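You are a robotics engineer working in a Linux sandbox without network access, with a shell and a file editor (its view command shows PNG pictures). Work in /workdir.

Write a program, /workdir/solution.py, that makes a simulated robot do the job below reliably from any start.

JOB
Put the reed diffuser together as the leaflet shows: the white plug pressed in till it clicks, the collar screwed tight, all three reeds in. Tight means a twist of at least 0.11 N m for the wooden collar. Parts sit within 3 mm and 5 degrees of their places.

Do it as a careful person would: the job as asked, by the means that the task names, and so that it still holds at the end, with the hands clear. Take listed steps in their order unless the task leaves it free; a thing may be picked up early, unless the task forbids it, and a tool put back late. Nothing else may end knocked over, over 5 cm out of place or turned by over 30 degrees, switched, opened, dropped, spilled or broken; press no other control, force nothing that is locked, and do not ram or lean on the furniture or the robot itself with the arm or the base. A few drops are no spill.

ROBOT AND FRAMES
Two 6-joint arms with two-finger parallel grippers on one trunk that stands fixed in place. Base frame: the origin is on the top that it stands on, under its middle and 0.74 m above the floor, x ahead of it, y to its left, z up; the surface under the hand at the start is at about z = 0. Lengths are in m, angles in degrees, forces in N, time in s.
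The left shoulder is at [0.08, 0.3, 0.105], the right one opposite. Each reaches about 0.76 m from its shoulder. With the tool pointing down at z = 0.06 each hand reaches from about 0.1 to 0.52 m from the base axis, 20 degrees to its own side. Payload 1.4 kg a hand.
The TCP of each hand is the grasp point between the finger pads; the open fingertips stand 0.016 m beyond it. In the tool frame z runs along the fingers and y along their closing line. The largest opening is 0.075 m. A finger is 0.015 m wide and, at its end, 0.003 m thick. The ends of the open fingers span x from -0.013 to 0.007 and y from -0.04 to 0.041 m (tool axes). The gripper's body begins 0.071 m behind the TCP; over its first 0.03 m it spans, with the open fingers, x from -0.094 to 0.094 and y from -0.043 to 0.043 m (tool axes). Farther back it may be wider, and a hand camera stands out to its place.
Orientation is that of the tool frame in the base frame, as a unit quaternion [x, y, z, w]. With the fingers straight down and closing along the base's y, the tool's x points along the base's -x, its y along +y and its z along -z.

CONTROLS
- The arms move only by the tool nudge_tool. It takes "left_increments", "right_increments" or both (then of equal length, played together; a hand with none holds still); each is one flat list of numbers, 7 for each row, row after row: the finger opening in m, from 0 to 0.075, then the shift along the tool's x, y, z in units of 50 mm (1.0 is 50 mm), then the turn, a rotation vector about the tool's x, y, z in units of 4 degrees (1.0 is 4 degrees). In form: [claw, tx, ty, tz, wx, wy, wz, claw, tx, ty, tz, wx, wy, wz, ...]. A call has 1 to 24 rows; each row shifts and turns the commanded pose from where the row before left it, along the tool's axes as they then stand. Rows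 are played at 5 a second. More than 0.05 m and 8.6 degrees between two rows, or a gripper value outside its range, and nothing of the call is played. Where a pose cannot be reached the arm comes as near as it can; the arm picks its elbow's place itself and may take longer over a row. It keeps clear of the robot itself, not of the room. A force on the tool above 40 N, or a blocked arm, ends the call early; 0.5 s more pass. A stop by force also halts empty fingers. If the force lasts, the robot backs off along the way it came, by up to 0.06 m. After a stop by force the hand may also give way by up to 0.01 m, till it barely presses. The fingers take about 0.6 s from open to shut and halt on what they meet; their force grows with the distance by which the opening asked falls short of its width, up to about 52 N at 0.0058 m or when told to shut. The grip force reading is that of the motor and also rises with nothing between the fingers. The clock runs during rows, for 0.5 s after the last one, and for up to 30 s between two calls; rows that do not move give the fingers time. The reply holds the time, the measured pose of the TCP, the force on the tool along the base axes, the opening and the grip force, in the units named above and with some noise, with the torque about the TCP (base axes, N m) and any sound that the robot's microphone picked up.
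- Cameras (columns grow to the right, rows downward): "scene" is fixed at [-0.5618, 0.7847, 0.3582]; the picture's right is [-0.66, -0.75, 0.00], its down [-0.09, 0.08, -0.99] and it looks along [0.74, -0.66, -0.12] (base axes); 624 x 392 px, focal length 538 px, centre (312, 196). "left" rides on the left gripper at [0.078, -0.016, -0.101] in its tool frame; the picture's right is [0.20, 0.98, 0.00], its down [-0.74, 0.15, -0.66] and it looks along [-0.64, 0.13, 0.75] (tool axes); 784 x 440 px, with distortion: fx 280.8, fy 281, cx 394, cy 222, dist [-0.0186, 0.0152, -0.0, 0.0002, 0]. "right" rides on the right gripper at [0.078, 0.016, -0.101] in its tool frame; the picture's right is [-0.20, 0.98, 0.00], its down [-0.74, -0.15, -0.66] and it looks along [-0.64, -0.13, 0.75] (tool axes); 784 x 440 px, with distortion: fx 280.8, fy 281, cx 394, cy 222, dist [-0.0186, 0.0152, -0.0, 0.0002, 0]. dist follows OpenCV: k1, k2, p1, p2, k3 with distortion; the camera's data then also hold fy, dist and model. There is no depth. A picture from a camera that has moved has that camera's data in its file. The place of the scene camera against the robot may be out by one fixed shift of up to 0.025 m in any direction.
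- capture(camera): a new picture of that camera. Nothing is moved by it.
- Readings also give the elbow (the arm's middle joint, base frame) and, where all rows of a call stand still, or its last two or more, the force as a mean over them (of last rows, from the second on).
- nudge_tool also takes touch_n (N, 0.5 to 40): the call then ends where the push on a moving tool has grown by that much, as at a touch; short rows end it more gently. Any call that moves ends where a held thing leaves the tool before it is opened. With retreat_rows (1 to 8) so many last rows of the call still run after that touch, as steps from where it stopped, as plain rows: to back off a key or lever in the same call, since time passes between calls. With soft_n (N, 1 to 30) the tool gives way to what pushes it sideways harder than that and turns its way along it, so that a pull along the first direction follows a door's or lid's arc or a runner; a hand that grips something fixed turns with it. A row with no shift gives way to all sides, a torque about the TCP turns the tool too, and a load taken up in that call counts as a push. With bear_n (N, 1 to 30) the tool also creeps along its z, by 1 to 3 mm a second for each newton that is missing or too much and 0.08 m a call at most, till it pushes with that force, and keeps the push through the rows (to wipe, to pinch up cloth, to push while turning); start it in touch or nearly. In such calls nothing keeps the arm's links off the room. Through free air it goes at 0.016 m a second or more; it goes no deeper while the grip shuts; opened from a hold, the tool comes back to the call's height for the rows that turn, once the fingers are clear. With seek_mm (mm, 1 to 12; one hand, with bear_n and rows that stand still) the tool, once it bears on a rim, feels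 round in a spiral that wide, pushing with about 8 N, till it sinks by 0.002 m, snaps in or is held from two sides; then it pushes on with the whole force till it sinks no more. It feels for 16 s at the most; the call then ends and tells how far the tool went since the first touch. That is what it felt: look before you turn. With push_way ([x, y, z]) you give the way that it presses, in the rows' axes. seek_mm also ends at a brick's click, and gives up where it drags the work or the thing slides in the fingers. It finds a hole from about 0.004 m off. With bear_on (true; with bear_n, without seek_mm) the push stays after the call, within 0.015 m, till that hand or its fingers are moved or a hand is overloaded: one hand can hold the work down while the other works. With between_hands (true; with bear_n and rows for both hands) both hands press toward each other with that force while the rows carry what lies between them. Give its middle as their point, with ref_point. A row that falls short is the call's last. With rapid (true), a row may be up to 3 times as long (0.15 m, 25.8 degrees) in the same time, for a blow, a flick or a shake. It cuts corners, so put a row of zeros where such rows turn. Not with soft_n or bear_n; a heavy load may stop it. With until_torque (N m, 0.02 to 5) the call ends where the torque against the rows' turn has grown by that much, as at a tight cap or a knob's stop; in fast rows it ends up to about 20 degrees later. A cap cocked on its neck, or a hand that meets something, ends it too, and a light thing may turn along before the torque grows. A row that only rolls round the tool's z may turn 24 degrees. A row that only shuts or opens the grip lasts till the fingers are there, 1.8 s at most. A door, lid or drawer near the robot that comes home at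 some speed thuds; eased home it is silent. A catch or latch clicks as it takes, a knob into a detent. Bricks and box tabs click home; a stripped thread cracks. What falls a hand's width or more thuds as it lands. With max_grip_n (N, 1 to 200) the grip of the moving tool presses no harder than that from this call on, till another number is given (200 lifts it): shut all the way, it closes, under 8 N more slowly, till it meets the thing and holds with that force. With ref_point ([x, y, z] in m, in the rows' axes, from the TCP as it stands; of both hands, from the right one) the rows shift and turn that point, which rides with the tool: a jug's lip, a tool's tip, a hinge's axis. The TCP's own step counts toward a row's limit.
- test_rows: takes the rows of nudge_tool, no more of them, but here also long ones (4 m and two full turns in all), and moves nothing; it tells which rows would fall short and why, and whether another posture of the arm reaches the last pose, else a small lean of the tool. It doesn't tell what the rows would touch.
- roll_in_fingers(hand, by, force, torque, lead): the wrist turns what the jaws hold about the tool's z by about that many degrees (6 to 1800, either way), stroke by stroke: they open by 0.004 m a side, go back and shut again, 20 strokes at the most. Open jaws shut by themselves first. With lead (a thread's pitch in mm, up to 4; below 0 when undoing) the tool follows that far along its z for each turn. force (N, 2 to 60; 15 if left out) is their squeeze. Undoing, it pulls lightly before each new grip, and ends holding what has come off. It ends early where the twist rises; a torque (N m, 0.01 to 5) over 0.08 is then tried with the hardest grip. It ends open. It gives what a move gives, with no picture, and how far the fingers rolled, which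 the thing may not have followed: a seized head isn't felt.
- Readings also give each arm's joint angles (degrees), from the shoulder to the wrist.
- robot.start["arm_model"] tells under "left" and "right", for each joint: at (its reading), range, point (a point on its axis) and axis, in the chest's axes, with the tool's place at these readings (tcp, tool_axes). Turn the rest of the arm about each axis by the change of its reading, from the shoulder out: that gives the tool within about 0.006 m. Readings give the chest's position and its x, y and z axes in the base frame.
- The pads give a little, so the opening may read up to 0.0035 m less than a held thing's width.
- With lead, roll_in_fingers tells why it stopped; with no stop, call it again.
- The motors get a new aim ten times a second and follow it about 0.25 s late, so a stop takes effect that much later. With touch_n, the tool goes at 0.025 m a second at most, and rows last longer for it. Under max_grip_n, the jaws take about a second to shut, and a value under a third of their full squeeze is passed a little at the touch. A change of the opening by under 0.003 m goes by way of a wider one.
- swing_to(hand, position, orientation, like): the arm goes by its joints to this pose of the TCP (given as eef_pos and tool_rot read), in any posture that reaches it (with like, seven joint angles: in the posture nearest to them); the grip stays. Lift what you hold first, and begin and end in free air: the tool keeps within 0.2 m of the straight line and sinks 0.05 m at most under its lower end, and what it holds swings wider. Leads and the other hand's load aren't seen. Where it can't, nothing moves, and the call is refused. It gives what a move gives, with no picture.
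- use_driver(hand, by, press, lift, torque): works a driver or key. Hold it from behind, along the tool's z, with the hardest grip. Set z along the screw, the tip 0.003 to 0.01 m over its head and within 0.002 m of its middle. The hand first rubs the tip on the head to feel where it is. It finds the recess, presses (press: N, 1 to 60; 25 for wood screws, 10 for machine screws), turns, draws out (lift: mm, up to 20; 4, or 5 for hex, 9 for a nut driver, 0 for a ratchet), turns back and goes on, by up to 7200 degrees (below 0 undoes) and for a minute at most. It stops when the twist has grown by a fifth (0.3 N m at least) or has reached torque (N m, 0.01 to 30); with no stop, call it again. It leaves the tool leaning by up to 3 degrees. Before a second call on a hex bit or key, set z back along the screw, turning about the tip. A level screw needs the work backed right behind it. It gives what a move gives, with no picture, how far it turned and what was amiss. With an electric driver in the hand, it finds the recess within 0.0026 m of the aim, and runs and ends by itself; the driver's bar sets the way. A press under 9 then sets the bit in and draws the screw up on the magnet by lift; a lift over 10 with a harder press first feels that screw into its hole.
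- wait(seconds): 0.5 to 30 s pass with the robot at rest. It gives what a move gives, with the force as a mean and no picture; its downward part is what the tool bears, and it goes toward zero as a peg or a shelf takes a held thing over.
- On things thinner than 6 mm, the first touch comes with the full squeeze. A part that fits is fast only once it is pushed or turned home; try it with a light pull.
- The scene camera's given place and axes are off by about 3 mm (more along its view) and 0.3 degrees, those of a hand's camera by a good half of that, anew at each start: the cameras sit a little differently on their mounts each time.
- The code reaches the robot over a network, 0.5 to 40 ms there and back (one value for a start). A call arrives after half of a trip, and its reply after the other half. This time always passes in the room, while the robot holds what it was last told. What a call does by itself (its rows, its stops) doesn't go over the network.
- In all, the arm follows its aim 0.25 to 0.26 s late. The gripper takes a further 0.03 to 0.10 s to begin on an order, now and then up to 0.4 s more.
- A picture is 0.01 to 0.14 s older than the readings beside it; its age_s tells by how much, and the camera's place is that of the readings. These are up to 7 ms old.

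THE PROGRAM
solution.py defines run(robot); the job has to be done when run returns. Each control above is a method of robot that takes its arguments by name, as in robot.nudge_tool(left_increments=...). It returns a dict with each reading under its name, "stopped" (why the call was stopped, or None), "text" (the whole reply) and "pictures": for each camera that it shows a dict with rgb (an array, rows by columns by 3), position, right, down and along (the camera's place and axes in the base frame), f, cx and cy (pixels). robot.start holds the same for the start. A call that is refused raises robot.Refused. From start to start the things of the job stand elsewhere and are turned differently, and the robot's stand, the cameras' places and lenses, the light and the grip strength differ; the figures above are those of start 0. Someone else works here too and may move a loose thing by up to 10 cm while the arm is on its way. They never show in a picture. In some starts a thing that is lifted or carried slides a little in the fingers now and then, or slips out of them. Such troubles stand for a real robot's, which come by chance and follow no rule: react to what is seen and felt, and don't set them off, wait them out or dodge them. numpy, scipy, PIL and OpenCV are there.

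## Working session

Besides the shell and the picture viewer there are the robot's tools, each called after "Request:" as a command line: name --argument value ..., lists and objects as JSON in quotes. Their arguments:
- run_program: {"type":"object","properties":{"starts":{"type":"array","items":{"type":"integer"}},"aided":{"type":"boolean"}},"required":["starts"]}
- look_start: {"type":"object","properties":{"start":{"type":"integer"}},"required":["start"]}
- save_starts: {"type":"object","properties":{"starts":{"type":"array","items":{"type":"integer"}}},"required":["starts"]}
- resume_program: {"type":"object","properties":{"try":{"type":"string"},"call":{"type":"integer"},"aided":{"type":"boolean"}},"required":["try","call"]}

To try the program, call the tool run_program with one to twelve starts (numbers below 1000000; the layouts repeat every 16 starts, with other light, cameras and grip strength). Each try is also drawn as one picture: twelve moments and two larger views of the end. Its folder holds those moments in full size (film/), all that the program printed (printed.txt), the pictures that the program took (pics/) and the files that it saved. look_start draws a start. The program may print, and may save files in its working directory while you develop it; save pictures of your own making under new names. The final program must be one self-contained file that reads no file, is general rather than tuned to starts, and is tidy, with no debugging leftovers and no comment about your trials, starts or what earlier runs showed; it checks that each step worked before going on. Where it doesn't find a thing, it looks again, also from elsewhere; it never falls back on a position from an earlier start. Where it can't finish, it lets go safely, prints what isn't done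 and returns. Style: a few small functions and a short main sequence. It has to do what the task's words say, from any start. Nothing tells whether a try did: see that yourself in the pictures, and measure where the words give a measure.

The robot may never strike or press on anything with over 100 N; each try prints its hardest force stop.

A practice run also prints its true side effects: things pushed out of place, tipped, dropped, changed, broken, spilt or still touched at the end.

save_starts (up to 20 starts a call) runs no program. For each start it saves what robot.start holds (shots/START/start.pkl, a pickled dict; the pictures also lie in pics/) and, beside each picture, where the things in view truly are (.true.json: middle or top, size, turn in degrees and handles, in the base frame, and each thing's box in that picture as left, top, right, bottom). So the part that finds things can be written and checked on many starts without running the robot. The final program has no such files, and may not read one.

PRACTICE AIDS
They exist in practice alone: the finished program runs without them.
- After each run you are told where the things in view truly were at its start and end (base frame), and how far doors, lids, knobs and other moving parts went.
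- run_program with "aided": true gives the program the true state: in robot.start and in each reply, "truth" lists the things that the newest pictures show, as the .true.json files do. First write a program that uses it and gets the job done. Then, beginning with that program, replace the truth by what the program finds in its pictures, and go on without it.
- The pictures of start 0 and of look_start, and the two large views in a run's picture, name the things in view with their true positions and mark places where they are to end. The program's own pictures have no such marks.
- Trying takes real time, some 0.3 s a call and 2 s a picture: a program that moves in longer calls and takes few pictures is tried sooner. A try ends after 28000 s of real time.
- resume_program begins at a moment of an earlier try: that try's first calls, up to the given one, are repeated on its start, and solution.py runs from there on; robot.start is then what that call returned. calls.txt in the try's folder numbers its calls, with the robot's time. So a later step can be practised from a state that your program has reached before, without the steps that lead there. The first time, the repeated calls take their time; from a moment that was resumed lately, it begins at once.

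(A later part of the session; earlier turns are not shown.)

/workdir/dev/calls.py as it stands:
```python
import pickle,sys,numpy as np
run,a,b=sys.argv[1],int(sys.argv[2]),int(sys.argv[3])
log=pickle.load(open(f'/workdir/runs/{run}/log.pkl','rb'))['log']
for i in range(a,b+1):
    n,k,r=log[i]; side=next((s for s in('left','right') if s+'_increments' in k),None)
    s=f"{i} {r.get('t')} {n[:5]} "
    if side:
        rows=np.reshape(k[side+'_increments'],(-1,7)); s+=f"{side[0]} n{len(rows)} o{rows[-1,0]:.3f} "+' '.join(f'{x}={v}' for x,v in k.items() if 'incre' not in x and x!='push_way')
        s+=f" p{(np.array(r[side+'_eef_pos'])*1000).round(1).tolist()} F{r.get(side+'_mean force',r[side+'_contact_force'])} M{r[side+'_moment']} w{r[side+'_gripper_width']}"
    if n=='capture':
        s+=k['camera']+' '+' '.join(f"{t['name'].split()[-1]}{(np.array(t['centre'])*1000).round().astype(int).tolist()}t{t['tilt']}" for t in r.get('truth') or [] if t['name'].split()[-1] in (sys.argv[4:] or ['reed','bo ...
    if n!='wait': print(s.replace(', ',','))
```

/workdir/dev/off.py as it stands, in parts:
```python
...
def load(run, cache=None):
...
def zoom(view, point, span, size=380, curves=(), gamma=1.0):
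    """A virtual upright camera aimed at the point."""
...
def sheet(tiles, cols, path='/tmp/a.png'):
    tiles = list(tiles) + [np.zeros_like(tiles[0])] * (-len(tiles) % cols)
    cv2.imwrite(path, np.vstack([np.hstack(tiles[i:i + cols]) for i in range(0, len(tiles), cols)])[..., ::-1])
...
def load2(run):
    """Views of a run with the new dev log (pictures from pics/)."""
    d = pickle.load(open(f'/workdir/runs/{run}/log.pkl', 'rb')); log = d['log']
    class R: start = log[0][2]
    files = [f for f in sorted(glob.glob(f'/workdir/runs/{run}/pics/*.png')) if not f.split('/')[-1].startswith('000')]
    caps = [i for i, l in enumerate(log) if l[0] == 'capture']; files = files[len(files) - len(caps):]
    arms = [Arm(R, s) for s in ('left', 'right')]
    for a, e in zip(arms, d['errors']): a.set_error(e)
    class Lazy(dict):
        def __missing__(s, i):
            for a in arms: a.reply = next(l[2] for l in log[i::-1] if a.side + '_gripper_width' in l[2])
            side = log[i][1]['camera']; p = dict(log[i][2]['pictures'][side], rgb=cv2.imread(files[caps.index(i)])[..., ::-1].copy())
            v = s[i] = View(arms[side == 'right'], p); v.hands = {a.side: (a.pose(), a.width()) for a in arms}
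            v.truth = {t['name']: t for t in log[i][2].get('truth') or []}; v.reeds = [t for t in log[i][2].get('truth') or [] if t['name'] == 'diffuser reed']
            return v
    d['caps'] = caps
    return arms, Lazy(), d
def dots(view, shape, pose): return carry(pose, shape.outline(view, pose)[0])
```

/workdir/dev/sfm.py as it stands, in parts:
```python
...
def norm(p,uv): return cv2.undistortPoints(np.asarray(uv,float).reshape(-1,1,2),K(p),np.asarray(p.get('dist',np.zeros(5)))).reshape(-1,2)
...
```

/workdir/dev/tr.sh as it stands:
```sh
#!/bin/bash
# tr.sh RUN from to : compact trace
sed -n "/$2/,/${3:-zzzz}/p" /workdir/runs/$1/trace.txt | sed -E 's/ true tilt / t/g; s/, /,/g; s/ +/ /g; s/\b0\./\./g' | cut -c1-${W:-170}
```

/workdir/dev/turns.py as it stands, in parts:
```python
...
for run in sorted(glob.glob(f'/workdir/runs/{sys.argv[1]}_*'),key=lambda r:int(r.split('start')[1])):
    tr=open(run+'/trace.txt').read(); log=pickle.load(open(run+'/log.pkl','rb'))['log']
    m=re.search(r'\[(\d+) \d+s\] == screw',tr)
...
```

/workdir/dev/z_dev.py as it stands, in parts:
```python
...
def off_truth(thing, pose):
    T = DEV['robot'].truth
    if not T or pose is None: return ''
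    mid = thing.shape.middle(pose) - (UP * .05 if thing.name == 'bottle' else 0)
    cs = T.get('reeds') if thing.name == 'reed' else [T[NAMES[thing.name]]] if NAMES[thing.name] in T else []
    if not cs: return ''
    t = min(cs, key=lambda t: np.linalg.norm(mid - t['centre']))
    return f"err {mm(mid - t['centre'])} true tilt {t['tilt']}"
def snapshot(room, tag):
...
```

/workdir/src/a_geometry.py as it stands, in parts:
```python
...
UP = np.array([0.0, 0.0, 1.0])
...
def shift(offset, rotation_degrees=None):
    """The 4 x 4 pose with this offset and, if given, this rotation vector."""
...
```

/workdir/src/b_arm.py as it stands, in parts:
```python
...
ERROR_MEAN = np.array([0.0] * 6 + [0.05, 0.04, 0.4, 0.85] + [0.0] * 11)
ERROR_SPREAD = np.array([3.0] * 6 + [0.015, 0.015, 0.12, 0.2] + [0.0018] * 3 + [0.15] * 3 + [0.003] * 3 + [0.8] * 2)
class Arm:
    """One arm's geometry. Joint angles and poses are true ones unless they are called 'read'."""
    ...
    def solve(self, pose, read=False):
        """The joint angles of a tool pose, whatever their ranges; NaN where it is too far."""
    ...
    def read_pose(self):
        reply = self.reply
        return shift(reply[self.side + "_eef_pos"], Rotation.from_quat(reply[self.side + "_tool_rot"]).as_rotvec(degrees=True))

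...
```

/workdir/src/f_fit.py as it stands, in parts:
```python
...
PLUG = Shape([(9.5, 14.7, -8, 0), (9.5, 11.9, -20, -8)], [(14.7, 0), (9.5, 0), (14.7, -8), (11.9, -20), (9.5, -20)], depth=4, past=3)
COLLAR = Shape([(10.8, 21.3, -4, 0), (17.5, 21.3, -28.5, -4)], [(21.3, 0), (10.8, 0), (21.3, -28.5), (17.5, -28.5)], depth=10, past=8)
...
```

View /workdir/runs/023_start13/film.png

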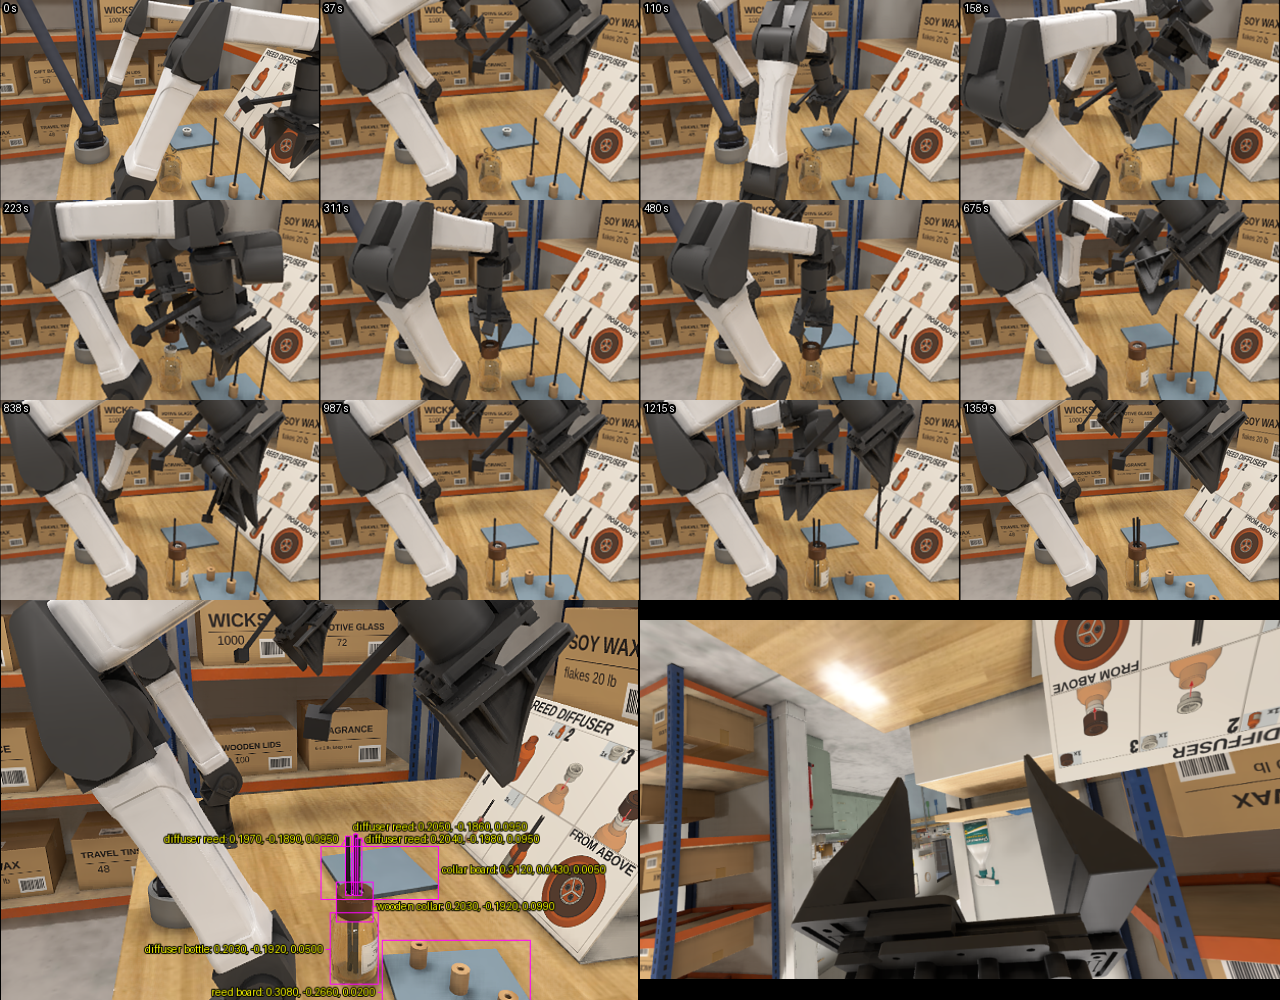

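```bash
cd /workdir && sed -i "s|files = \[f for f in sorted(glob.glob(f'/workdir/runs/{run}/pics/\*.png'))|files = [f for f in sorted(glob.glob(f'/workdir/runs/{run}/pics/*.png'), key=lambda f: int(f.split('/')[-1].split('_')[0]))|" dev/off.py && python dev/calls.py 023_start15 133 147 board collar | cut -c1-200; python dev/calls.py 023_start13 520 538 board reed | cut -c1-220;  W=400 dev/tr.sh 023_start13 '^\[413 ' '^\[596 ' | grep -E "locate reed|sight|pick|SETB"
```

```text
133 201.7 nudge r n3 o0.067  p[267.4,-332.5,306.1] F[0.23,0.32,0.43] M[0.0,0.0,0.02] w0.0661
134 206.7 nudge r n22 o0.067  p[217.5,151.2,143.7] F[-2.1,-5.4,-3.0] M[0.04,-0.02,-0.05] w0.0661
136 None captu right collar[242,214,24]t0 board[251,193,5]t0 board[266,-159,20]t0
137 209.8 nudge r n7 o0.067  p[233.8,190.0,72.8] F[-2.2,-4.2,-0.8] M[-0.02,0.05,0.0] w0.0661
139 None captu right collar[275,184,24]t0 board[251,193,5]t0 board[266,-159,20]t0
142 214.6 nudge r n6 o0.067  p[219.4,151.2,142.7] F[1.8,2.9,2.3] M[0.04,-0.01,0.02] w0.0661
143 219.7 nudge r n22 o0.067  p[267.8,-332.1,305.6] F[1.5,-0.2,2.1] M[-0.01,0.05,0.02] w0.0661
144 226.8 nudge l n21 o0.075  p[283.7,-160.8,167.1] F[-2.3,3.9,-1.2] M[-0.03,0.02,-0.06] w0.0749
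146 None captu left collar[275,184,24]t0 board[257,-167,20]t0 board[251,193,5]t0
147 232.3 nudge l n19 o0.075  p[130.3,-190.5,187.5] F[-0.2,-3.7,1.3] M[0.04,0.0,-0.05] w0.075
521 None captu right reed[196,-190,95]t0 reed[317,-254,97]t0 reed[344,-308,97]t0 board[317,-254,20]t0 board[312,43,5]t0
522 829.2 nudge r n8 o0.075  p[268.9,-332.6,314.1] F[1.5,0.8,1.0] M[-0.01,0.02,-0.04] w0.0748
523 832.5 nudge l n3 o0.029  p[263.9,337.2,307.2] F[0.18,-0.23,0.24] M[0.02,0.0,0.01] w0.0295
524 838.0 nudge l n24 o0.029  p[363.0,-228.0,169.0] F[-2.7,3.6,-0.6] M[0.02,0.07,-0.01] w0.0295
525 838.8 nudge l n1 o0.029  p[342.0,-251.4,156.8] F[-3.7,6.7,-0.9] M[0.02,0.01,0.0] w0.0295
527 None captu left reed[196,-190,95]t0 reed[314,-256,97]t3 reed[344,-308,97]t0 board[317,-254,20]t0 board[312,43,5]t0
528 840.6 nudge l n1 o0.029  p[344.4,-260.6,154.2] F[-2.8,5.7,-1.2] M[-0.02,-0.02,-0.03] w0.0295
530 None captu left reed[196,-190,95]t0 reed[314,-256,97]t3 reed[344,-308,97]t0 board[317,-254,20]t0 board[312,43,5]t0
531 843.1 nudge l n4 o0.029  p[348.7,-298.8,143.5] F[-1.6,6.3,-0.3] M[-0.03,0.0,-0.05] w0.0295
532 843.9 nudge l n1 o0.029  p[347.6,-300.9,141.2] F[-2.7,5.5,0.6] M[0.09,0.07,-0.04] w0.029
534 None captu left reed[196,-190,95]t0 reed[305,-268,96]t3 reed[340,-320,96]t3 board[308,-265,20]t0 board[312,43,5]t0
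536 847.4 nudge l n4 o0.029  p[340.3,-255.8,153.9] F[3.3,-4.5,1.1] M[0.02,0.0,-0.01] w0.0295
538 854.0 nudge l n24 o0.029  p[286.6,326.6,302.2] F[0.6,-1.0,-2.0] M[-0.01,-0.06,0.04] w0.0295
[413 658s] locate reed 6 True [.75,.59,.7,.82,.27,.23,.49,.19,.57,.23] [([325.1,-354.8,21.2],6,'err [-18.9,-46.8,-75.8] t0'),([292.0,-196.2,94.0],3,'err [.0,-.2,-2.0] t3'),([343.4,-308.2,95.1],0,'err [-.6,-.2,-1.9] t0')]
[428 704s] pick reed left 50
[432 715s] sight [.85] moved [1.0,.6,-.0] err [.7,.3,-2.0] t3
[435 717s] sight [.9] moved [-.7,.1,-.0] err [-.1,.3,-2.0] t3
[439 720s] sight [.9] moved [-2.2,1.3,-.0] err [-2.4,1.5,-2.0] t3
[522 829s] pick reed left 70
[527 840s] sight [.97] moved [1.1,.0,.0] err [-.1,-.3,-1.9] t0
[530 842s] sight [1.0] moved [-1.4,-.6,-.0] err [-1.9,-.9,-1.9] t0
[534 845s] SETBACK the reed is not seen where it was [.34]
[582 949s] locate reed 6 True [.69,.92,.93,.24,.53] [([195.3,-189.8,95.5],1,'err [-.7,.2,.5] t0'),([304.0,-265.0,94.2],3,'err [-.0,-.0,-1.8] t3'),([339.7,-319.9,95.3],3,'err [-.3,.1,-.7] t3')]
```

```bash
cd /workdir && grep -H "locate reed" runs/02[23]_*/trace.txt | sed -E 's/runs\///; s/\/trace.txt//; s/ true tilt / t/g; s/, /,/g; s/\b0\./\./g; s/\(\[[-0-9.,]*\],/(/g; s/err //g' | cut -c1-210
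```

```text
022_start0:[60 71s] locate reed 20 True [.99,.98,.99,.58,.4,.19,.31] [(2,'[.4,-1.0,-1.1] t1'),(2,'[1.3,-.4,-.8] t1'),(2,'[.7,-.2,-1.4] t1')]
022_start1:[60 71s] locate reed 20 True [.99,.98,1.0,.78,.23,.38,.22,.79,.15,.4] [(1,'[1.7,-.8,-.6] t1'),(2,'[2.0,-1.2,-.9] t1'),(1,'[1.8,-1.5,-.7] t1')]
022_start10:[60 73s] locate reed 20 True [.98,1.0,.98,.59,.22] [(3,'[34.7,-45.2,-2.1] t2'),(1,'[.2,.2,-2.0] t2'),(2,'[.2,.4,-1.4] t2')]
022_start11:[60 71s] locate reed 20 True [.99,1.0,.97,.15,.15,.07,.11] [(2,'[-.3,-1.0,-1.0] t1'),(2,'[-.3,-.6,-1.4] t1'),(2,'[-.4,-1.2,-1.5] t1')]
022_start2:[60 71s] locate reed 20 True [.94,.97,.95,.25] [(2,'[-70.9,100.7,-3.0] t1'),(1,'[-1.4,.6,-1.5] t1'),(1,'[-36.2,50.3,-2.9] t1')]
022_start3:[60 72s] locate reed 20 True [.95,.91,.93,.41,.12] [(2,'[1.0,.9,-.6] t1'),(2,'[1.0,.5,-1.0] t1'),(2,'[1.1,1.2,-1.2] t1')]
022_start4:[60 72s] locate reed 20 True [.99,1.0,.97,.12,.2,.58,.37,.15] [(1,'[.7,-4.0,-1.7] t1'),(1,'[.3,-3.4,-1.0] t1'),(1,'[34.0,-55.2,-1.3] t1')]
022_start5:[60 72s] locate reed 20 True [1.0,.99,1.0,.3,.14] [(2,'[-.4,.5,-.9] t1'),(2,'[-.4,.3,-1.4] t1'),(1,'[-.5,-.0,-1.4] t1')]
022_start6:[60 73s] locate reed 20 True [1.0,.98,.95] [(1,'[.1,1.4,-1.8] t1'),(2,'[1.3,2.1,-1.8] t1'),(2,'[.2,1.9,-2.1] t1')]
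022_start7:[60 72s] locate reed 20 True [1.0,.98,.99,.48,.48,.5,.22,1.0,.16] [(3,'[-3.5,4.7,-.6] t3'),(2,'[-4.6,3.5,-.7] t2'),(2,'[-3.8,4.1,-.6] t2')]
022_start8:[60 72s] locate reed 20 True [.98,.98,.98,.48,.91,.93,.17,.19,.54,.18] [(2,'[-.1,.6,-1.0] t2'),(2,'[-.3,.7,-.9] t2'),(2,'[-.4,.4,-.7] t2')]
022_start8:[562 941s] locate reed 6 False [.56,.58,.48] [(0,'[.8,4.9,.5] t2'),(2,'[-.3,.7,-.9] t2'),(2,'[-.4,1.4,-.7] t2')]
022_start8:[618 1017s] locate reed 24 True [.54,.81,.85,.51,.26,.59,.22,.53,.22] [(2,'[-.1,.5,-.9] t2'),(2,'[-.1,1.1,-1.4] t2'),(2,'[1.0,1.5,.1] t2')]
022_start8:[733 1233s] locate reed 6 True [.94,.91,.89,.25] [(2,'[.6,1.3,-.9] t2'),(2,'[-.5,2.7,-41.3] t2'),(91,'[182.6,155.3,-85.9] t2')]
022_start9:[60 73s] locate reed 20 True [.93,.87,.88,.21] [(1,'[.0,.6,-1.3] t1'),(1,'[-.2,.7,-1.9] t1'),(1,'[-.9,.3,-2.5] t1')]
023_start12:[60 72s] locate reed 20 True [.94,.92,.93,.91,.0,.3,.89,.18,.55] [(1,'[1.2,.3,-4.1] t1'),(2,'[.7,-.2,-3.4] t1'),(2,'[.4,.2,-2.5] t1')]
023_start13:[60 72s] locate reed 20 True [.95,.98,.95,.26,.29,.51,.34,.19,.09] [(3,'[.1,-.1,-4.5] t3'),(1,'[-.5,.1,-5.9] t2'),(1,'[.1,.4,-5.4] t1')]
023_start13:[413 658s] locate reed 6 True [.75,.59,.7,.82,.27,.23,.49,.19,.57,.23] [(6,'[-18.9,-46.8,-75.8] t0'),(3,'[.0,-.2,-2.0] t3'),(0,'[-.6,-.2,-1.9] t0')]
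023_start13:[582 949s] locate reed 6 True [.69,.92,.93,.24,.53] [(1,'[-.7,.2,.5] t0'),(3,'[-.0,-.0,-1.8] t3'),(3,'[-.3,.1,-.7] t3')]
023_start14:[60 72s] locate reed 20 True [.97,.95,.99,.96,.25,.93] [(3,'[1.5,.1,-4.2] t3'),(1,'[1.1,-.6,-3.0] t2'),(1,'[.9,-.5,-1.7] t2')]
023_start15:[60 71s] locate reed 20 True [.89,.94,.98,.97,.12,.21,1.0,.33] [(2,'[-1.6,1.4,-82.8] t1'),(1,'[.5,.2,-4.5] t1'),(2,'[-.0,-.1,-3.1] t1')]
023_start15:[470 769s] locate reed 6 True [.59,.86,.95] [(1,'[-.6,-.6,-2.6] t0'),(3,'[.4,.1,-2.1] t3'),(2,'[.7,-.3,-3.3] t2')]
023_start16:[60 72s] locate reed 20 True [.95,.96,.92,1.0,.38,.36,.14] [(2,'[.2,-.4,-27.1] t1'),(1,'[.3,-.6,-3.9] t1'),(1,'[1.1,-.2,-4.4] t1')]
023_start16:[726 1182s] locate reed 6 True [.7,.5,.52,.51,.41,.49,.45,.49,.5] [(2,'[-.2,2.0,.5] t0'),(3,'[-1.6,.4,1.5] t6'),(91,'[214.4,-118.4,-81.9] t6')]
023_start17:[60 71s] locate reed 20 True [.98,.94,.95,.14,.43] [(2,'[49.6,-38.5,-4.1] t1'),(2,'[1.5,-.7,-1.5] t1'),(2,'[1.5,-.0,-2.1] t1')]
023_start18:[60 70s] locate reed 20 True [.94,.94,.95,.9] [(1,'[-1.9,.2,-3.9] t1'),(2,'[-36.2,50.6,-4.3] t1'),(2,'[-1.6,.1,-4.6] t1')]
023_start19:[60 72s] locate reed 20 True [.91,.9,.9,.15,.17,.38,.16] [(1,'[1.0,1.3,-3.3] t1'),(1,'[1.1,1.0,-3.8] t1'),(1,'[1.1,.7,-4.6] t1')]
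023_start20:[60 70s] locate reed 20 True [.93,.93,.94,.1,.17,.54,.18,.19] [(1,'[1.8,-3.2,-3.1] t1'),(1,'[1.5,-3.2,-1.2] t1'),(2,'[1.1,-2.8,-1.8] t1')]
023_start21:[60 71s] locate reed 20 True [.98,.97,.96,.24,.06] [(2,'[.6,.7,-2.8] t1'),(2,'[.6,.3,-2.2] t1'),(1,'[.6,.8,-4.3] t1')]
023_start22:[60 72s] locate reed 20 True [.94,.96,.95,.4,.68,.48] [(2,'[-1.1,1.2,-3.6] t1'),(1,'[-2.4,.6,-4.9] t1'),(2,'[-2.2,1.0,-3.4] t1')]
023_start22:[890 1358s] locate reed 6 False [.48,.8,.26] [(5,'[-1.7,1.3,1.6] t9'),(5,'[-3.0,2.2,1.6] t9'),(2,'[14.9,-.5,1.5] t7')]
023_start22:[946 1435s] locate reed 24 False [.28,.2,.25] [(5,'[-1.7,1.3,1.6] t9'),(5,'[-3.0,2.2,1.6] t9'),(2,'[14.9,-.5,1.5] t7')]
023_start22:[967 1487s] locate reed 30 True [.54,.54,.11,.26,.31] [(5,'[-1.7,1.3,1.6] t9'),(82,'[-339.7,352.6,53.7] t9'),(80,'[-327.5,343.7,32.7] t9')]
023_start22:[1023 1623s] locate reed 4 False [] [(6,'[-2.7,2.5,1.6] t9'),(100,'[-327.5,343.7,32.7] t9'),(82,'[-339.7,352.6,53.7] t9')]
023_start22:[1079 1698s] locate reed 22 False [.62] [(6,'[-2.7,2.5,1.6] t9'),(100,'[-327.5,343.7,32.7] t9'),(82,'[-339.7,352.6,53.7] t9')]
023_start22:[1100 1751s] locate reed 28 False [] [(6,'[-2.7,2.5,1.6] t9'),(100,'[-327.5,343.7,32.7] t9'),(82,'[-339.7,352.6,53.7] t9')]
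023_start22:[1122 1806s] locate reed 34 False [] [(6,'[-2.7,2.5,1.6] t9'),(100,'[-327.5,343.7,32.7] t9'),(82,'[-339.7,352.6,53.7] t9')]
023_start22:[1143 1858s] locate reed 40 False [] [(6,'[-2.7,2.5,1.6] t9'),(100,'[-327.5,343.7,32.7] t9'),(82,'[-339.7,352.6,53.7] t9')]
023_start22:[1164 1908s] locate reed 46 False [] [(6,'[-2.7,2.5,1.6] t9'),(100,'[-327.5,343.7,32.7] t9'),(82,'[-339.7,352.6,53.7] t9')]
023_start22:[1185 1957s] locate reed 52 False [] [(6,'[-2.7,2.5,1.6] t9'),(100,'[-327.5,343.7,32.7] t9'),(82,'[-339.7,352.6,53.7] t9')]
023_start23:[60 72s] locate reed 20 True [.94,.98,.98,.35,.96,.48,.98,.27,.28,.63] [(3,'[-3.1,1.9,-4.1] t3'),(3,'[-2.4,2.2,-3.7] t3'),(1,'[-3.4,2.0,-25.0] t2')]
```

```bash
cd /workdir && W=190 dev/tr.sh 023_start20 '^\[9[0-9] ' '== screw' | grep -v aligned; python dev/calls.py 023_start20 108 113 collar | cut -c1-200
```

```text
[96 153s] hold [.34,.39,.82,.86,.7] tip-head [-.3,-.6,23.8] tilt .3 H [3.1,4.3,6.3] part err [3.7,3.3,.8] t1 head err [4.1,3.9,.0] t0
[100 158s] HEARD snap
[101 160s] sink 6 over lowest 5.5 top 107.2 [-.18 -.12 8.38]
[105 169s] == press_plug_home call 105
[105 169s] == set_collar_on call 105
[105 169s] pick collar right 50
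[109 177s] sight [.95] moved [-1.5,8.3,.0] err [-2.2,4.9,-.4] t0
[112 181s] SETBACK the collar is not seen where it was [.5]
[136 223s] locate bottle 6 False [.62] [([328.1,64.9,100.0],0,'err [4.1,3.9,.0] t0')]
[192 295s] locate bottle 24 False [.58,.37,.3,.38,.45,.55,.4] [([328.1,64.9,100.0],0,'err [4.1,3.9,.0] t0')]
[216 348s] locate bottle 30 False [.58,.37,.31,.38,.45,.4,.4,.33] [([328.1,64.9,100.0],0,'err [4.1,3.9,.0] t0')]
[238 403s] locate bottle 36 False [.58,.37,.31,.38,.46,.4,.33,.38] [([328.1,64.9,100.0],0,'err [4.1,3.9,.0] t0')]
[260 460s] locate bottle 42 False [.59,.34,.31,.3,.39,.33,.45,.36] [([328.1,64.9,100.0],0,'err [4.1,3.9,.0] t0')]
[284 519s] locate bottle 48 True [.66,.35,.31,.3] [([323.4,60.8,100.0],0,'err [-.6,-.2,.0] t0')]
[304 568s] locate collar 6 True [.64,.41] [([185.1,243.4,23.9],1,'err [-.9,-2.6,-.1] t0')]
[304 568s] pick collar right 40
[308 583s] sight [.99] moved [-2.7,4.2,.0] err [-3.6,1.6,-.1] t0
[311 586s] sight [.7] moved [-3.1,5.1,-.0] err [-6.7,6.8,-.1] t0
[317 591s] sight [.57] moved [-2.0,13.0,-.0] err [-8.5,19.8,-.1] t0
[318 593s] grip .0415 [-15.3,.0,8.9]
[328 614s] SETBACK the collar is not seen in the fingers [.67,.88,.81,.67,.47,.43]
[346 647s] locate bottle 4 True [.8] [([324.1,59.2,100.0],0,'err [.1,-1.8,.0] t0')]
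[355 666s] SETBACK the collar is not seen in the fingers [.64,.84,.78,.77,.47,.51]
[373 699s] locate bottle 4 True [.71] [([324.1,59.1,100.0],0,'err [.1,-1.9,.0] t0')]
[382 720s] hold [.67,.76,.88,.76,.5,.53] tip-head [-11.2,-1.9,28.8] tilt 8.9 H [-10.9,.1,1.5] part err [11.1,1.9,1.9] t0 head err [.2,-1.8,.0] t0
[394 733s] hold [.69,.93,.75,.78,.4,.72] tip-head [-7.1,-3.2,21.8] tilt 6.2 H [-1.4,-1.6,-5.4] part err [.6,-2.4,1.0] t9 head err [.2,-1.8,.0] t0
[406 745s] hold [.68,.79,.87,.72,.84] tip-head [-1.3,-.6,22.6] tilt 1.1 H [-.5,-.9,-6.2] part err [.8,-2.2,.8] t2 head err [.4,-1.6,.0] t0
[418 757s] hold [.68,.86,.75,.69,.89] tip-head [.2,-.1,23.2] tilt .2 H [-.0,-.3,-5.9] part err [.5,-1.8,-.6] t2 head err [.3,-1.7,.0] t0
[426 768s] sink 6 over lowest 4.0 top 116.8 [-1.26 -.61 8.35]
[430 776s] == screw_collar_tight call 430
109 None captu right collar[186,246,24]t0
110 179.6 nudge r n11 o0.067  p[203.1,202.5,61.5] F[-2.3,-5.2,-0.2] M[-0.09,0.05,-0.01] w0.067
112 None captu right collar[186,246,24]t0
```

```bash
cd /workdir && cat > /tmp/f4.py <<'E'
exec(open('/workdir/dev/off.py').read())
arms,V,d=load2('023_start20'); tiles=[]
for e in d['errors']: print(((e-ERROR_MEAN)/ERROR_SPREAD).round(1))
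for i in [109,112,308,311,317]+[c for c in d['caps'] if 113<c<136][:7]:
    v=V[i]
    if i in (109,112,308,311,317): t=v.truth['wooden collar']; sh=COLLAR
    else:
        t=v.truth.get('neck plug'); sh=PLUG
        if not t: continue
    P=shift(np.array(t['centre'])+UP*sh.height/2); tiles.append(zoom(v,t['centre'],.1,300,[dots(v,sh,P)]))
sheet(tiles,6)
E
OMP_NUM_THREADS=1 python /tmp/f4.py
```

```text
[ 0.1  0.1 -0.1  1.   0.4  0.2  0.1  0.  -0.1  0.1 -0.4 -0.3  0.1 -0.5 -0.5 -0.4 -0.6 -0.6 -0.1 -0.1 -0.9]
[ 0.5  0.1 -0.3 -0.8  1.6  0.8  0.  -0.   0.1 -0.4 -1.2 -0.8  1.6  0.5 -0.2  0.1  0.5 -0.2 -0.3  0.5 -1.3]
```

View /tmp/a.png

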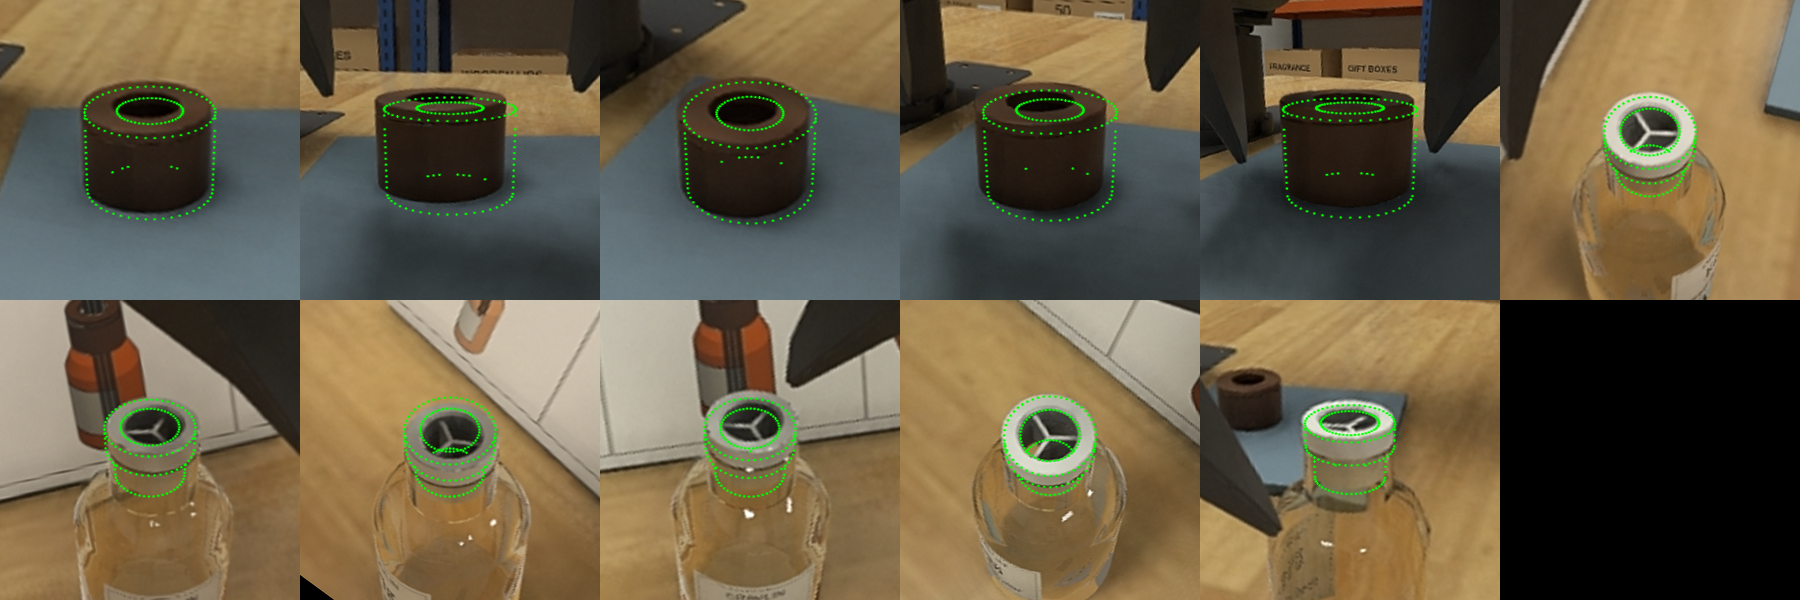

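```bash
cd /workdir && W=170 dev/tr.sh 023_start12 '^\[346 ' '^\[457 '; python dev/calls.py 023_start12 358 366 | cut -c1-150;  W=150 dev/tr.sh 023_start14 '^\[450 ' '^\[466 '; W=150 dev/tr.sh 023_start18 '^\[347 ' '^\[359 '; python dev/calls.py 023_start18 356 364 | cut -c1-150
```

```text
[346 542s] aligned 4 of 4 [16,16,16,17] [129.6,146.5,113.0]
[346 542s] ribs 28.0 27.0
[346 542s] free [.64,.91,.86,.8,.76] 3 []
[346 542s] == put_in_reed call 346
[346 542s] pick reed right 40
[350 550s] sight [.9] moved [1.0,.0,.0] err [1.4,.1,-2.5] t1
[353 552s] sight [1.0] moved [2.1,.0,-.0] err [3.4,.1,-2.5] t1
[357 555s] sight [1.0] moved [-1.6,.8,.0] err [1.8,.9,-2.5] t1
[358 557s] grip .0041 [-28.0,.0,-29.6]
[363 572s] SETBACK the left arm has no free way []
[381 620s] locate bottle 4 True [.78] [([129.7,147.0,100.0],0,'err [.7,1.0,.0] t0')]
[391 639s] aligned 3 of 3 [17,16,18] [130.0,146.9,113.0]
[391 639s] ribs 28.0 27.0
[391 639s] free [.76,.86,.84,.83] 3 []
[391 639s] == put_in_reed call 391
[394 652s] SETBACK the bottle is not seen where it was [.0,.0]
[410 690s] locate bottle 4 True [.89] [([129.7,146.7,100.0],0,'err [.7,.7,.0] t0')]
[420 708s] aligned 3 of 3 [17,16,16] [129.0,147.1,113.0]
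[420 708s] ribs 26.0 27.0
[420 708s] free [.75,.83,.78,.8] 3 []
[420 708s] == put_in_reed call 420
[426 723s] SETBACK the bottle is not seen where it was [.95,.96,.0]
[443 762s] locate bottle 4 True [.79] [([129.6,146.8,100.0],0,'err [.6,.8,.0] t0')]
[453 783s] aligned 3 of 3 [18,16,16] [129.5,146.8,113.0]
[453 783s] ribs 28.0 27.0
[453 783s] free [.63,.92,.73,.82] 3 []
[453 783s] == put_in_reed call 453
[457 799s] SETBACK the left arm has no free way []
358 557.3 nudge r n3 o0.000 max_grip_n=45 p[233.6,-61.5,146.2] F[0.15,-0.15,0.09] M[0.03,0.04,0.01] w0.0041
359 559.6 nudge r n9 o0.000  p[206.5,-75.2,258.9] F[-0.2,-1.8,-2.7] M[0.08,-0.01,0.05] w0.0041
360 562.6 nudge r n11 o0.000  p[128.7,180.4,273.5] F[-1.5,-4.5,-3.5] M[0.06,0.03,-0.08] w0.0041
361 570.9 nudge l n11 o0.075  p[262.2,244.1,172.7] F[1.3,-0.4,2.4] M[0.06,0.05,0.04] w0.0749
363 None captu left bottle[129,146,50]t0 reed[129,179,218]t1 reed[269,-114,97]t2 reed[303,-165,97]t2
366 581.9 nudge r n23 o0.000  p[273.1,-336.0,312.6] F[0.5,0.9,0.2] M[-0.02,0.02,-0.08] w0.0041
[450 726s] aligned 4 of 4 [18,16,16,16] [131.6,47.9,113.0]
[450 726s] ribs 108.0 -132.0
[450 726s] free [.71,.86,.86,.74,.76] 1 [(np.float64(4.0),'err [.7,2.5,1.5] t3'),(np.float64(2.0),'err [1.7,-2.3,.5] t0')]
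[450 726s] == put_in_reed call 450
[450 726s] pick reed right 40
[454 733s] sight [.9] moved [.9,.6,-.0] err [1.4,.7,-4.2] t3
[457 734s] sight [.9] moved [.2,.9,-.0] err [1.6,1.5,-4.2] t3
[463 739s] sight [.9] moved [.1,-.7,.0] err [1.7,.8,-4.2] t3
[464 741s] grip .004 [-27.8,.0,-28.1]
[466 747s] SETBACK the left arm has no free way []
[347 558s] aligned 4 of 4 [17,16,17,16] [211.4,-14.5,113.0]
[347 558s] ribs 58.0 178.0
[347 558s] free [.62,.82,.76,.76,.73] 2 [(np.float64(4.2),'err [-4.0,.5,.6] t2')]
[347 558s] == put_in_reed call 347
[347 558s] pick reed left 40
[351 569s] sight [.9] moved [.8,-.1,.0] err [-.3,.5,-4.6] t2
[354 571s] sight [.9] moved [.5,-.2,.0] err [.3,.4,-4.6] t2
[358 574s] sight [.9] moved [-.0,.4,.0] err [.4,.8,-4.6] t2
[359 576s] grip .004 [-28.8,.0,-29.2]
356 572.7 nudge l n1 o0.029  p[313.2,-172.2,151.7] F[-1.8,3.6,-1.1] M[0.0,0.02,0.03] w0.029
358 None captu left bottle[212,-16,50]t0 reed[212,-9,95]t2 reed[317,-171,97]t2 reed[352,-221,97]t2
359 575.5 nudge l n3 o0.000 max_grip_n=45 p[313.3,-172.2,151.4] F[0.64,-1.54,1.0] M[0.03,0.01,0.0] w0.004
361 578.6 nudge l n8 o0.000  p[300.9,-150.2,253.8] F[-3.7,6.1,-4.4] M[-0.09,-0.01,-0.02] w0.004
363 584.6 nudge l n21 o0.000  p[273.9,331.3,316.8] F[1.1,-1.3,2.9] M[0.01,-0.04,0.07] w0.0039
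364 593.0 nudge r n11 o0.075  p[266.7,-93.8,178.6] F[-2.0,-2.9,-2.8] M[0.02,-0.01,-0.05] w0.0748
```

```bash
cd /workdir && for a in "13 666 750" "22 456 544" "23 406 494" "20 747 781"; do set -- $a; W=150 dev/tr.sh 023_start$1 "^\[$2 " "^\[$3 " | grep -E "hold|grip|pick" | sed 's/head err.*//'; done; python dev/calls.py 023_start22 607 622 | cut -c1-170
```

```text
[666 1096s] pick reed right 40
[680 1110s] grip .0041 [-27.6,.0,-29.2]
[690 1132s] hold [.72,.96,.94,.0,1.0] tip-head [26.6,22.2,15.8] tilt .4 H [-28.4,-.5,-32.1] part err [.3,-.7,1.3] t0 
[702 1144s] hold [.85,.98,.96,.0,1.0] tip-head [3.4,3.2,7.2] tilt .4 H [-28.5,-.0,-32.6] part err [.9,-.1,1.7] t0 
[713 1155s] hold [.92,.95,.98,.0,1.0] tip-head [3.5,3.2,5.3] tilt .5 H [-27.5,-1.1,-31.2] part err [.4,-.2,.8] t0 
[725 1167s] hold [.79,.97,.97,.0,1.0] tip-head [3.5,3.9,8.8] tilt .4 H [-28.3,-1.3,-31.9] part err [.6,-.7,1.2] t0 
[736 1178s] hold [.81,.96,.93,.0,1.0] tip-head [3.6,4.3,5.6] tilt .4 H [-27.8,-.9,-31.0] part err [.7,-.0,.1] t0 
[748 1191s] hold [.77,.95,.96,.0,1.0] tip-head [3.5,4.5,8.1] tilt .5 H [-27.6,.5,-32.3] part err [-1.2,.5,1.6] t0 
[456 718s] pick reed right 50
[470 735s] grip .0044 [-33.5,.0,-23.3]
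[480 757s] hold [.82,.96,.91,.0,.95] tip-head [18.7,28.4,17.8] tilt 1.2 H [-34.3,1.8,-30.0] part err [-1.3,.2,.3] t2 
[492 769s] hold [.88,.91,.91,.0,1.0] tip-head [4.2,6.2,9.0] tilt .3 H [-36.3,.2,-29.6] part err [.1,.9,1.5] t1 
[504 780s] hold [.87,.91,.9,.0,1.0] tip-head [2.5,4.0,6.1] tilt .2 H [-36.1,.7,-29.8] part err [-.4,.2,1.6] t0 
[516 790s] hold [.84,.94,.91,.0,1.0] tip-head [4.2,5.9,9.2] tilt .2 H [-36.4,.6,-29.8] part err [-.0,.8,1.7] t0 
[528 801s] hold [.84,.89,.93,.0,1.0] tip-head [4.0,5.5,8.7] tilt .3 H [-37.2,1.1,-30.6] part err [-.8,1.1,3.2] t0 
[540 811s] hold [.86,.93,.92,.0,1.0] tip-head [4.1,5.6,8.4] tilt .2 H [-36.9,.6,-30.3] part err [-.6,1.2,2.9] t0 
[406 656s] pick reed right 40
[420 672s] grip .004 [-29.5,.0,-28.0]
[430 692s] hold [.89,.87,.96,.97,.82] tip-head [-35.3,-6.9,15.5] tilt 1.9 H [-27.9,1.0,-31.1] part err [.4,2.9,-24.1] t2 
[442 704s] hold [.65,.96,.9,.0,.88] tip-head [-4.4,-1.1,6.8] tilt .5 H [-26.8,1.6,-32.0] part err [-1.5,1.2,-24.7] t1 
[454 716s] hold [.66,.9,.98,.0,.87] tip-head [-4.1,-1.5,6.5] tilt .5 H [-26.8,.7,-32.0] part err [-2.0,1.7,-24.0] t1 
[466 728s] hold [.91,.94,.85,.0,.82] tip-head [-3.7,-1.2,7.9] tilt .7 H [-28.1,-.1,-32.0] part err [-.9,2.3,-23.6] t1 
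[478 739s] hold [.81,.89,.94,.0,.88] tip-head [-4.6,-.7,7.8] tilt .5 H [-28.4,1.4,-31.8] part err [-.5,2.3,-23.7] t1 
[490 750s] hold [.65,.97,.89,.0,.86] tip-head [-4.3,-1.6,8.2] tilt .4 H [-27.9,1.6,-33.2] part err [-2.6,1.9,-22.3] t1 
[747 1273s] pick reed left 40
[759 1290s] grip .0037 [-28.4,.0,-29.2]
[769 1309s] hold [.68,.91,.96,.0,.96] tip-head [29.5,-6.8,18.5] tilt .5 H [-27.6,1.4,-35.4] part err [-1.2,-.6,1.0] t1 
608 None captu right bottle[393,91,50]t0 reed[387,92,95]t0 reed[394,87,93]t13 reed[396,86,204]t0
609 923.3 nudge r n1 o0.000  p[401.7,77.5,238.0] F[-3.6,-4.7,-2.7] M[-0.02,0.01,0.04] w0.0044
610 924.0 nudge r n1 o0.000  p[400.9,77.9,236.4] F[1.8,2.3,1.2] M[-0.02,0.02,-0.01] w0.0044
611 924.8 nudge r n1 o0.000  p[401.3,78.1,238.0] F[-0.1,-1.3,-0.9] M[0.05,-0.02,-0.02] w0.0044
612 925.5 nudge r n1 o0.000  p[400.5,77.4,237.5] F[3.3,3.9,2.5] M[-0.01,0.0,0.02] w0.0044
613 927.7 nudge r n8 o0.000  p[401.9,79.0,221.3] F[3.28,4.24,4.86] M[-0.08,-0.02,-0.01] w0.0044
614 929.9 nudge r n8 o0.000  p[409.9,85.9,218.7] F[0.04,0.24,10.18] M[-0.15,0.08,0.0] w0.0044
617 933.9 nudge r n7 o0.000  p[369.9,59.7,236.2] F[4.1,3.7,4.2] M[-0.02,0.01,0.04] w0.0044
618 938.2 nudge l n18 o0.075  p[277.3,346.1,315.0] F[0.1,-0.2,-1.0] M[0.01,-0.06,-0.02] w0.075
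619 942.3 nudge r n17 o0.000  p[256.5,-328.9,302.0] F[0.8,-1.7,3.2] M[0.0,-0.05,0.03] w0.0044
620 946.9 nudge l n8 o0.075  p[372.7,198.5,145.2] F[-1.4,-0.1,1.8] M[0.07,0.0,0.02] w0.075
622 None captu left bottle[378,81,50]t0 reed[373,81,94]t9 reed[380,77,93]t13 reed[246,-331,267]t10
```

```bash
cd /workdir && cat > /tmp/f5.py <<'E'
exec(open('/workdir/dev/off.py').read())
small=[];creep=[];tr=[]
for run in sorted(glob.glob('/workdir/runs/023_*')):
    log = pickle.load(open(run+'/log.pkl', 'rb'))['log']
    class R: start = log[0][2]
    for side in('left','right'):
        a=Arm(R,side); prev=None; lastmove=None
        for i,(n,k,r) in enumerate(log):
            if side+'_eef_pos' not in r: continue
            P0=a.read_pose(); q0=a.solve(P0,read=True); a.reply=r; P1=a.read_pose(); q1=a.solve(P1,read=True)
            if n=='nudge_tool' and side+'_increments' in k:
                rows=np.reshape(k[side+'_increments'],(-1,7)); T=P0
                for row in rows: T=T@shift(row[1:4]*.05,row[4:]*4)
                dc=a.solve(T,read=True)-q0
                if len(rows)==1 and 'bear_n' not in k and prev=='move' and np.linalg.norm(T[:3,3]-P0[:3,3])<.005 and lastmove is not None:
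                    small.append((dc,q1-q0,lastmove,(T[:3,3]-P0[:3,3])*1000,(P1[:3,3]-P0[:3,3])*1000))
                prev='move' if abs(rows[-1,1:]).max()>0 else 'still'; lastmove=dc
            elif n=='wait' and prev=='move': creep.append(((P1[:3,3]-P0[:3,3])*1000,q1-q0,lastmove)); prev='wait'
            else: prev='other'
C=np.array([c[0] for c in creep]); print('creep in wait',len(C),np.percentile(np.linalg.norm(C,axis=1),[50,90,99]))
S=[np.array(c) for c in zip(*small)]; print(len(small))
for j in range(6):
    out=[]
    for same in(1,-1):
        for lo,hi in((.02,.1),(.1,.2),(.2,.4),(.4,2)):
            m=(abs(S[0][:,j])>lo)&(abs(S[0][:,j])<=hi)&(np.sign(S[0][:,j]*S[2][:,j])==same)
            e=(S[1][m,j]-S[0][m,j])*np.sign(S[0][m,j]); out.append(f'{e.mean():+.2f}~{e.std():.2f}({m.sum()})' if m.sum()>2 else '   -   ')
        out.append('|')
    print(j,*out)
print('cart resid',(S[4]-S[3]).std(0))
E
OMP_NUM_THREADS=1 python /tmp/f5.py
```

```text
creep in wait 1467 [0.1732 0.6928 1.2976]
894
0 +0.01~0.08(219) -0.00~0.09(105) +0.04~0.21(29) +0.00~0.16(7) | -0.00~0.08(170) -0.03~0.12(68) -0.04~0.11(43) -0.07~0.10(15) |
1 +0.02~0.12(171) +0.01~0.13(144) +0.01~0.15(65) +0.02~0.14(15) | -0.04~0.09(127) -0.07~0.13(99) -0.11~0.13(68) -0.16~0.18(29) |
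2 +0.02~0.16(84) +0.01~0.19(131) +0.02~0.20(143) -0.01~0.23(50) | -0.06~0.17(68) -0.05~0.24(58) -0.10~0.21(111) -0.09~0.24(100) |
3 -0.01~0.11(164) -0.03~0.13(140) -0.05~0.15(89) -0.02~0.17(23) | -0.05~0.13(102) -0.10~0.15(107) -0.18~0.15(76) -0.20~0.22(43) |
4 -0.03~0.09(249) -0.04~0.13(29) +0.03~0.20(9)    -    | -0.04~0.11(155) -0.11~0.12(41) -0.13~0.18(12)    -    |
5 -0.03~0.08(244) -0.04~0.10(71) -0.03~0.22(28) -0.16~0.25(5) | -0.04~0.07(175) -0.11~0.11(62) -0.14~0.12(36) -0.21~0.14(8) |
cart resid [0.4368 0.4411 0.6314]
```

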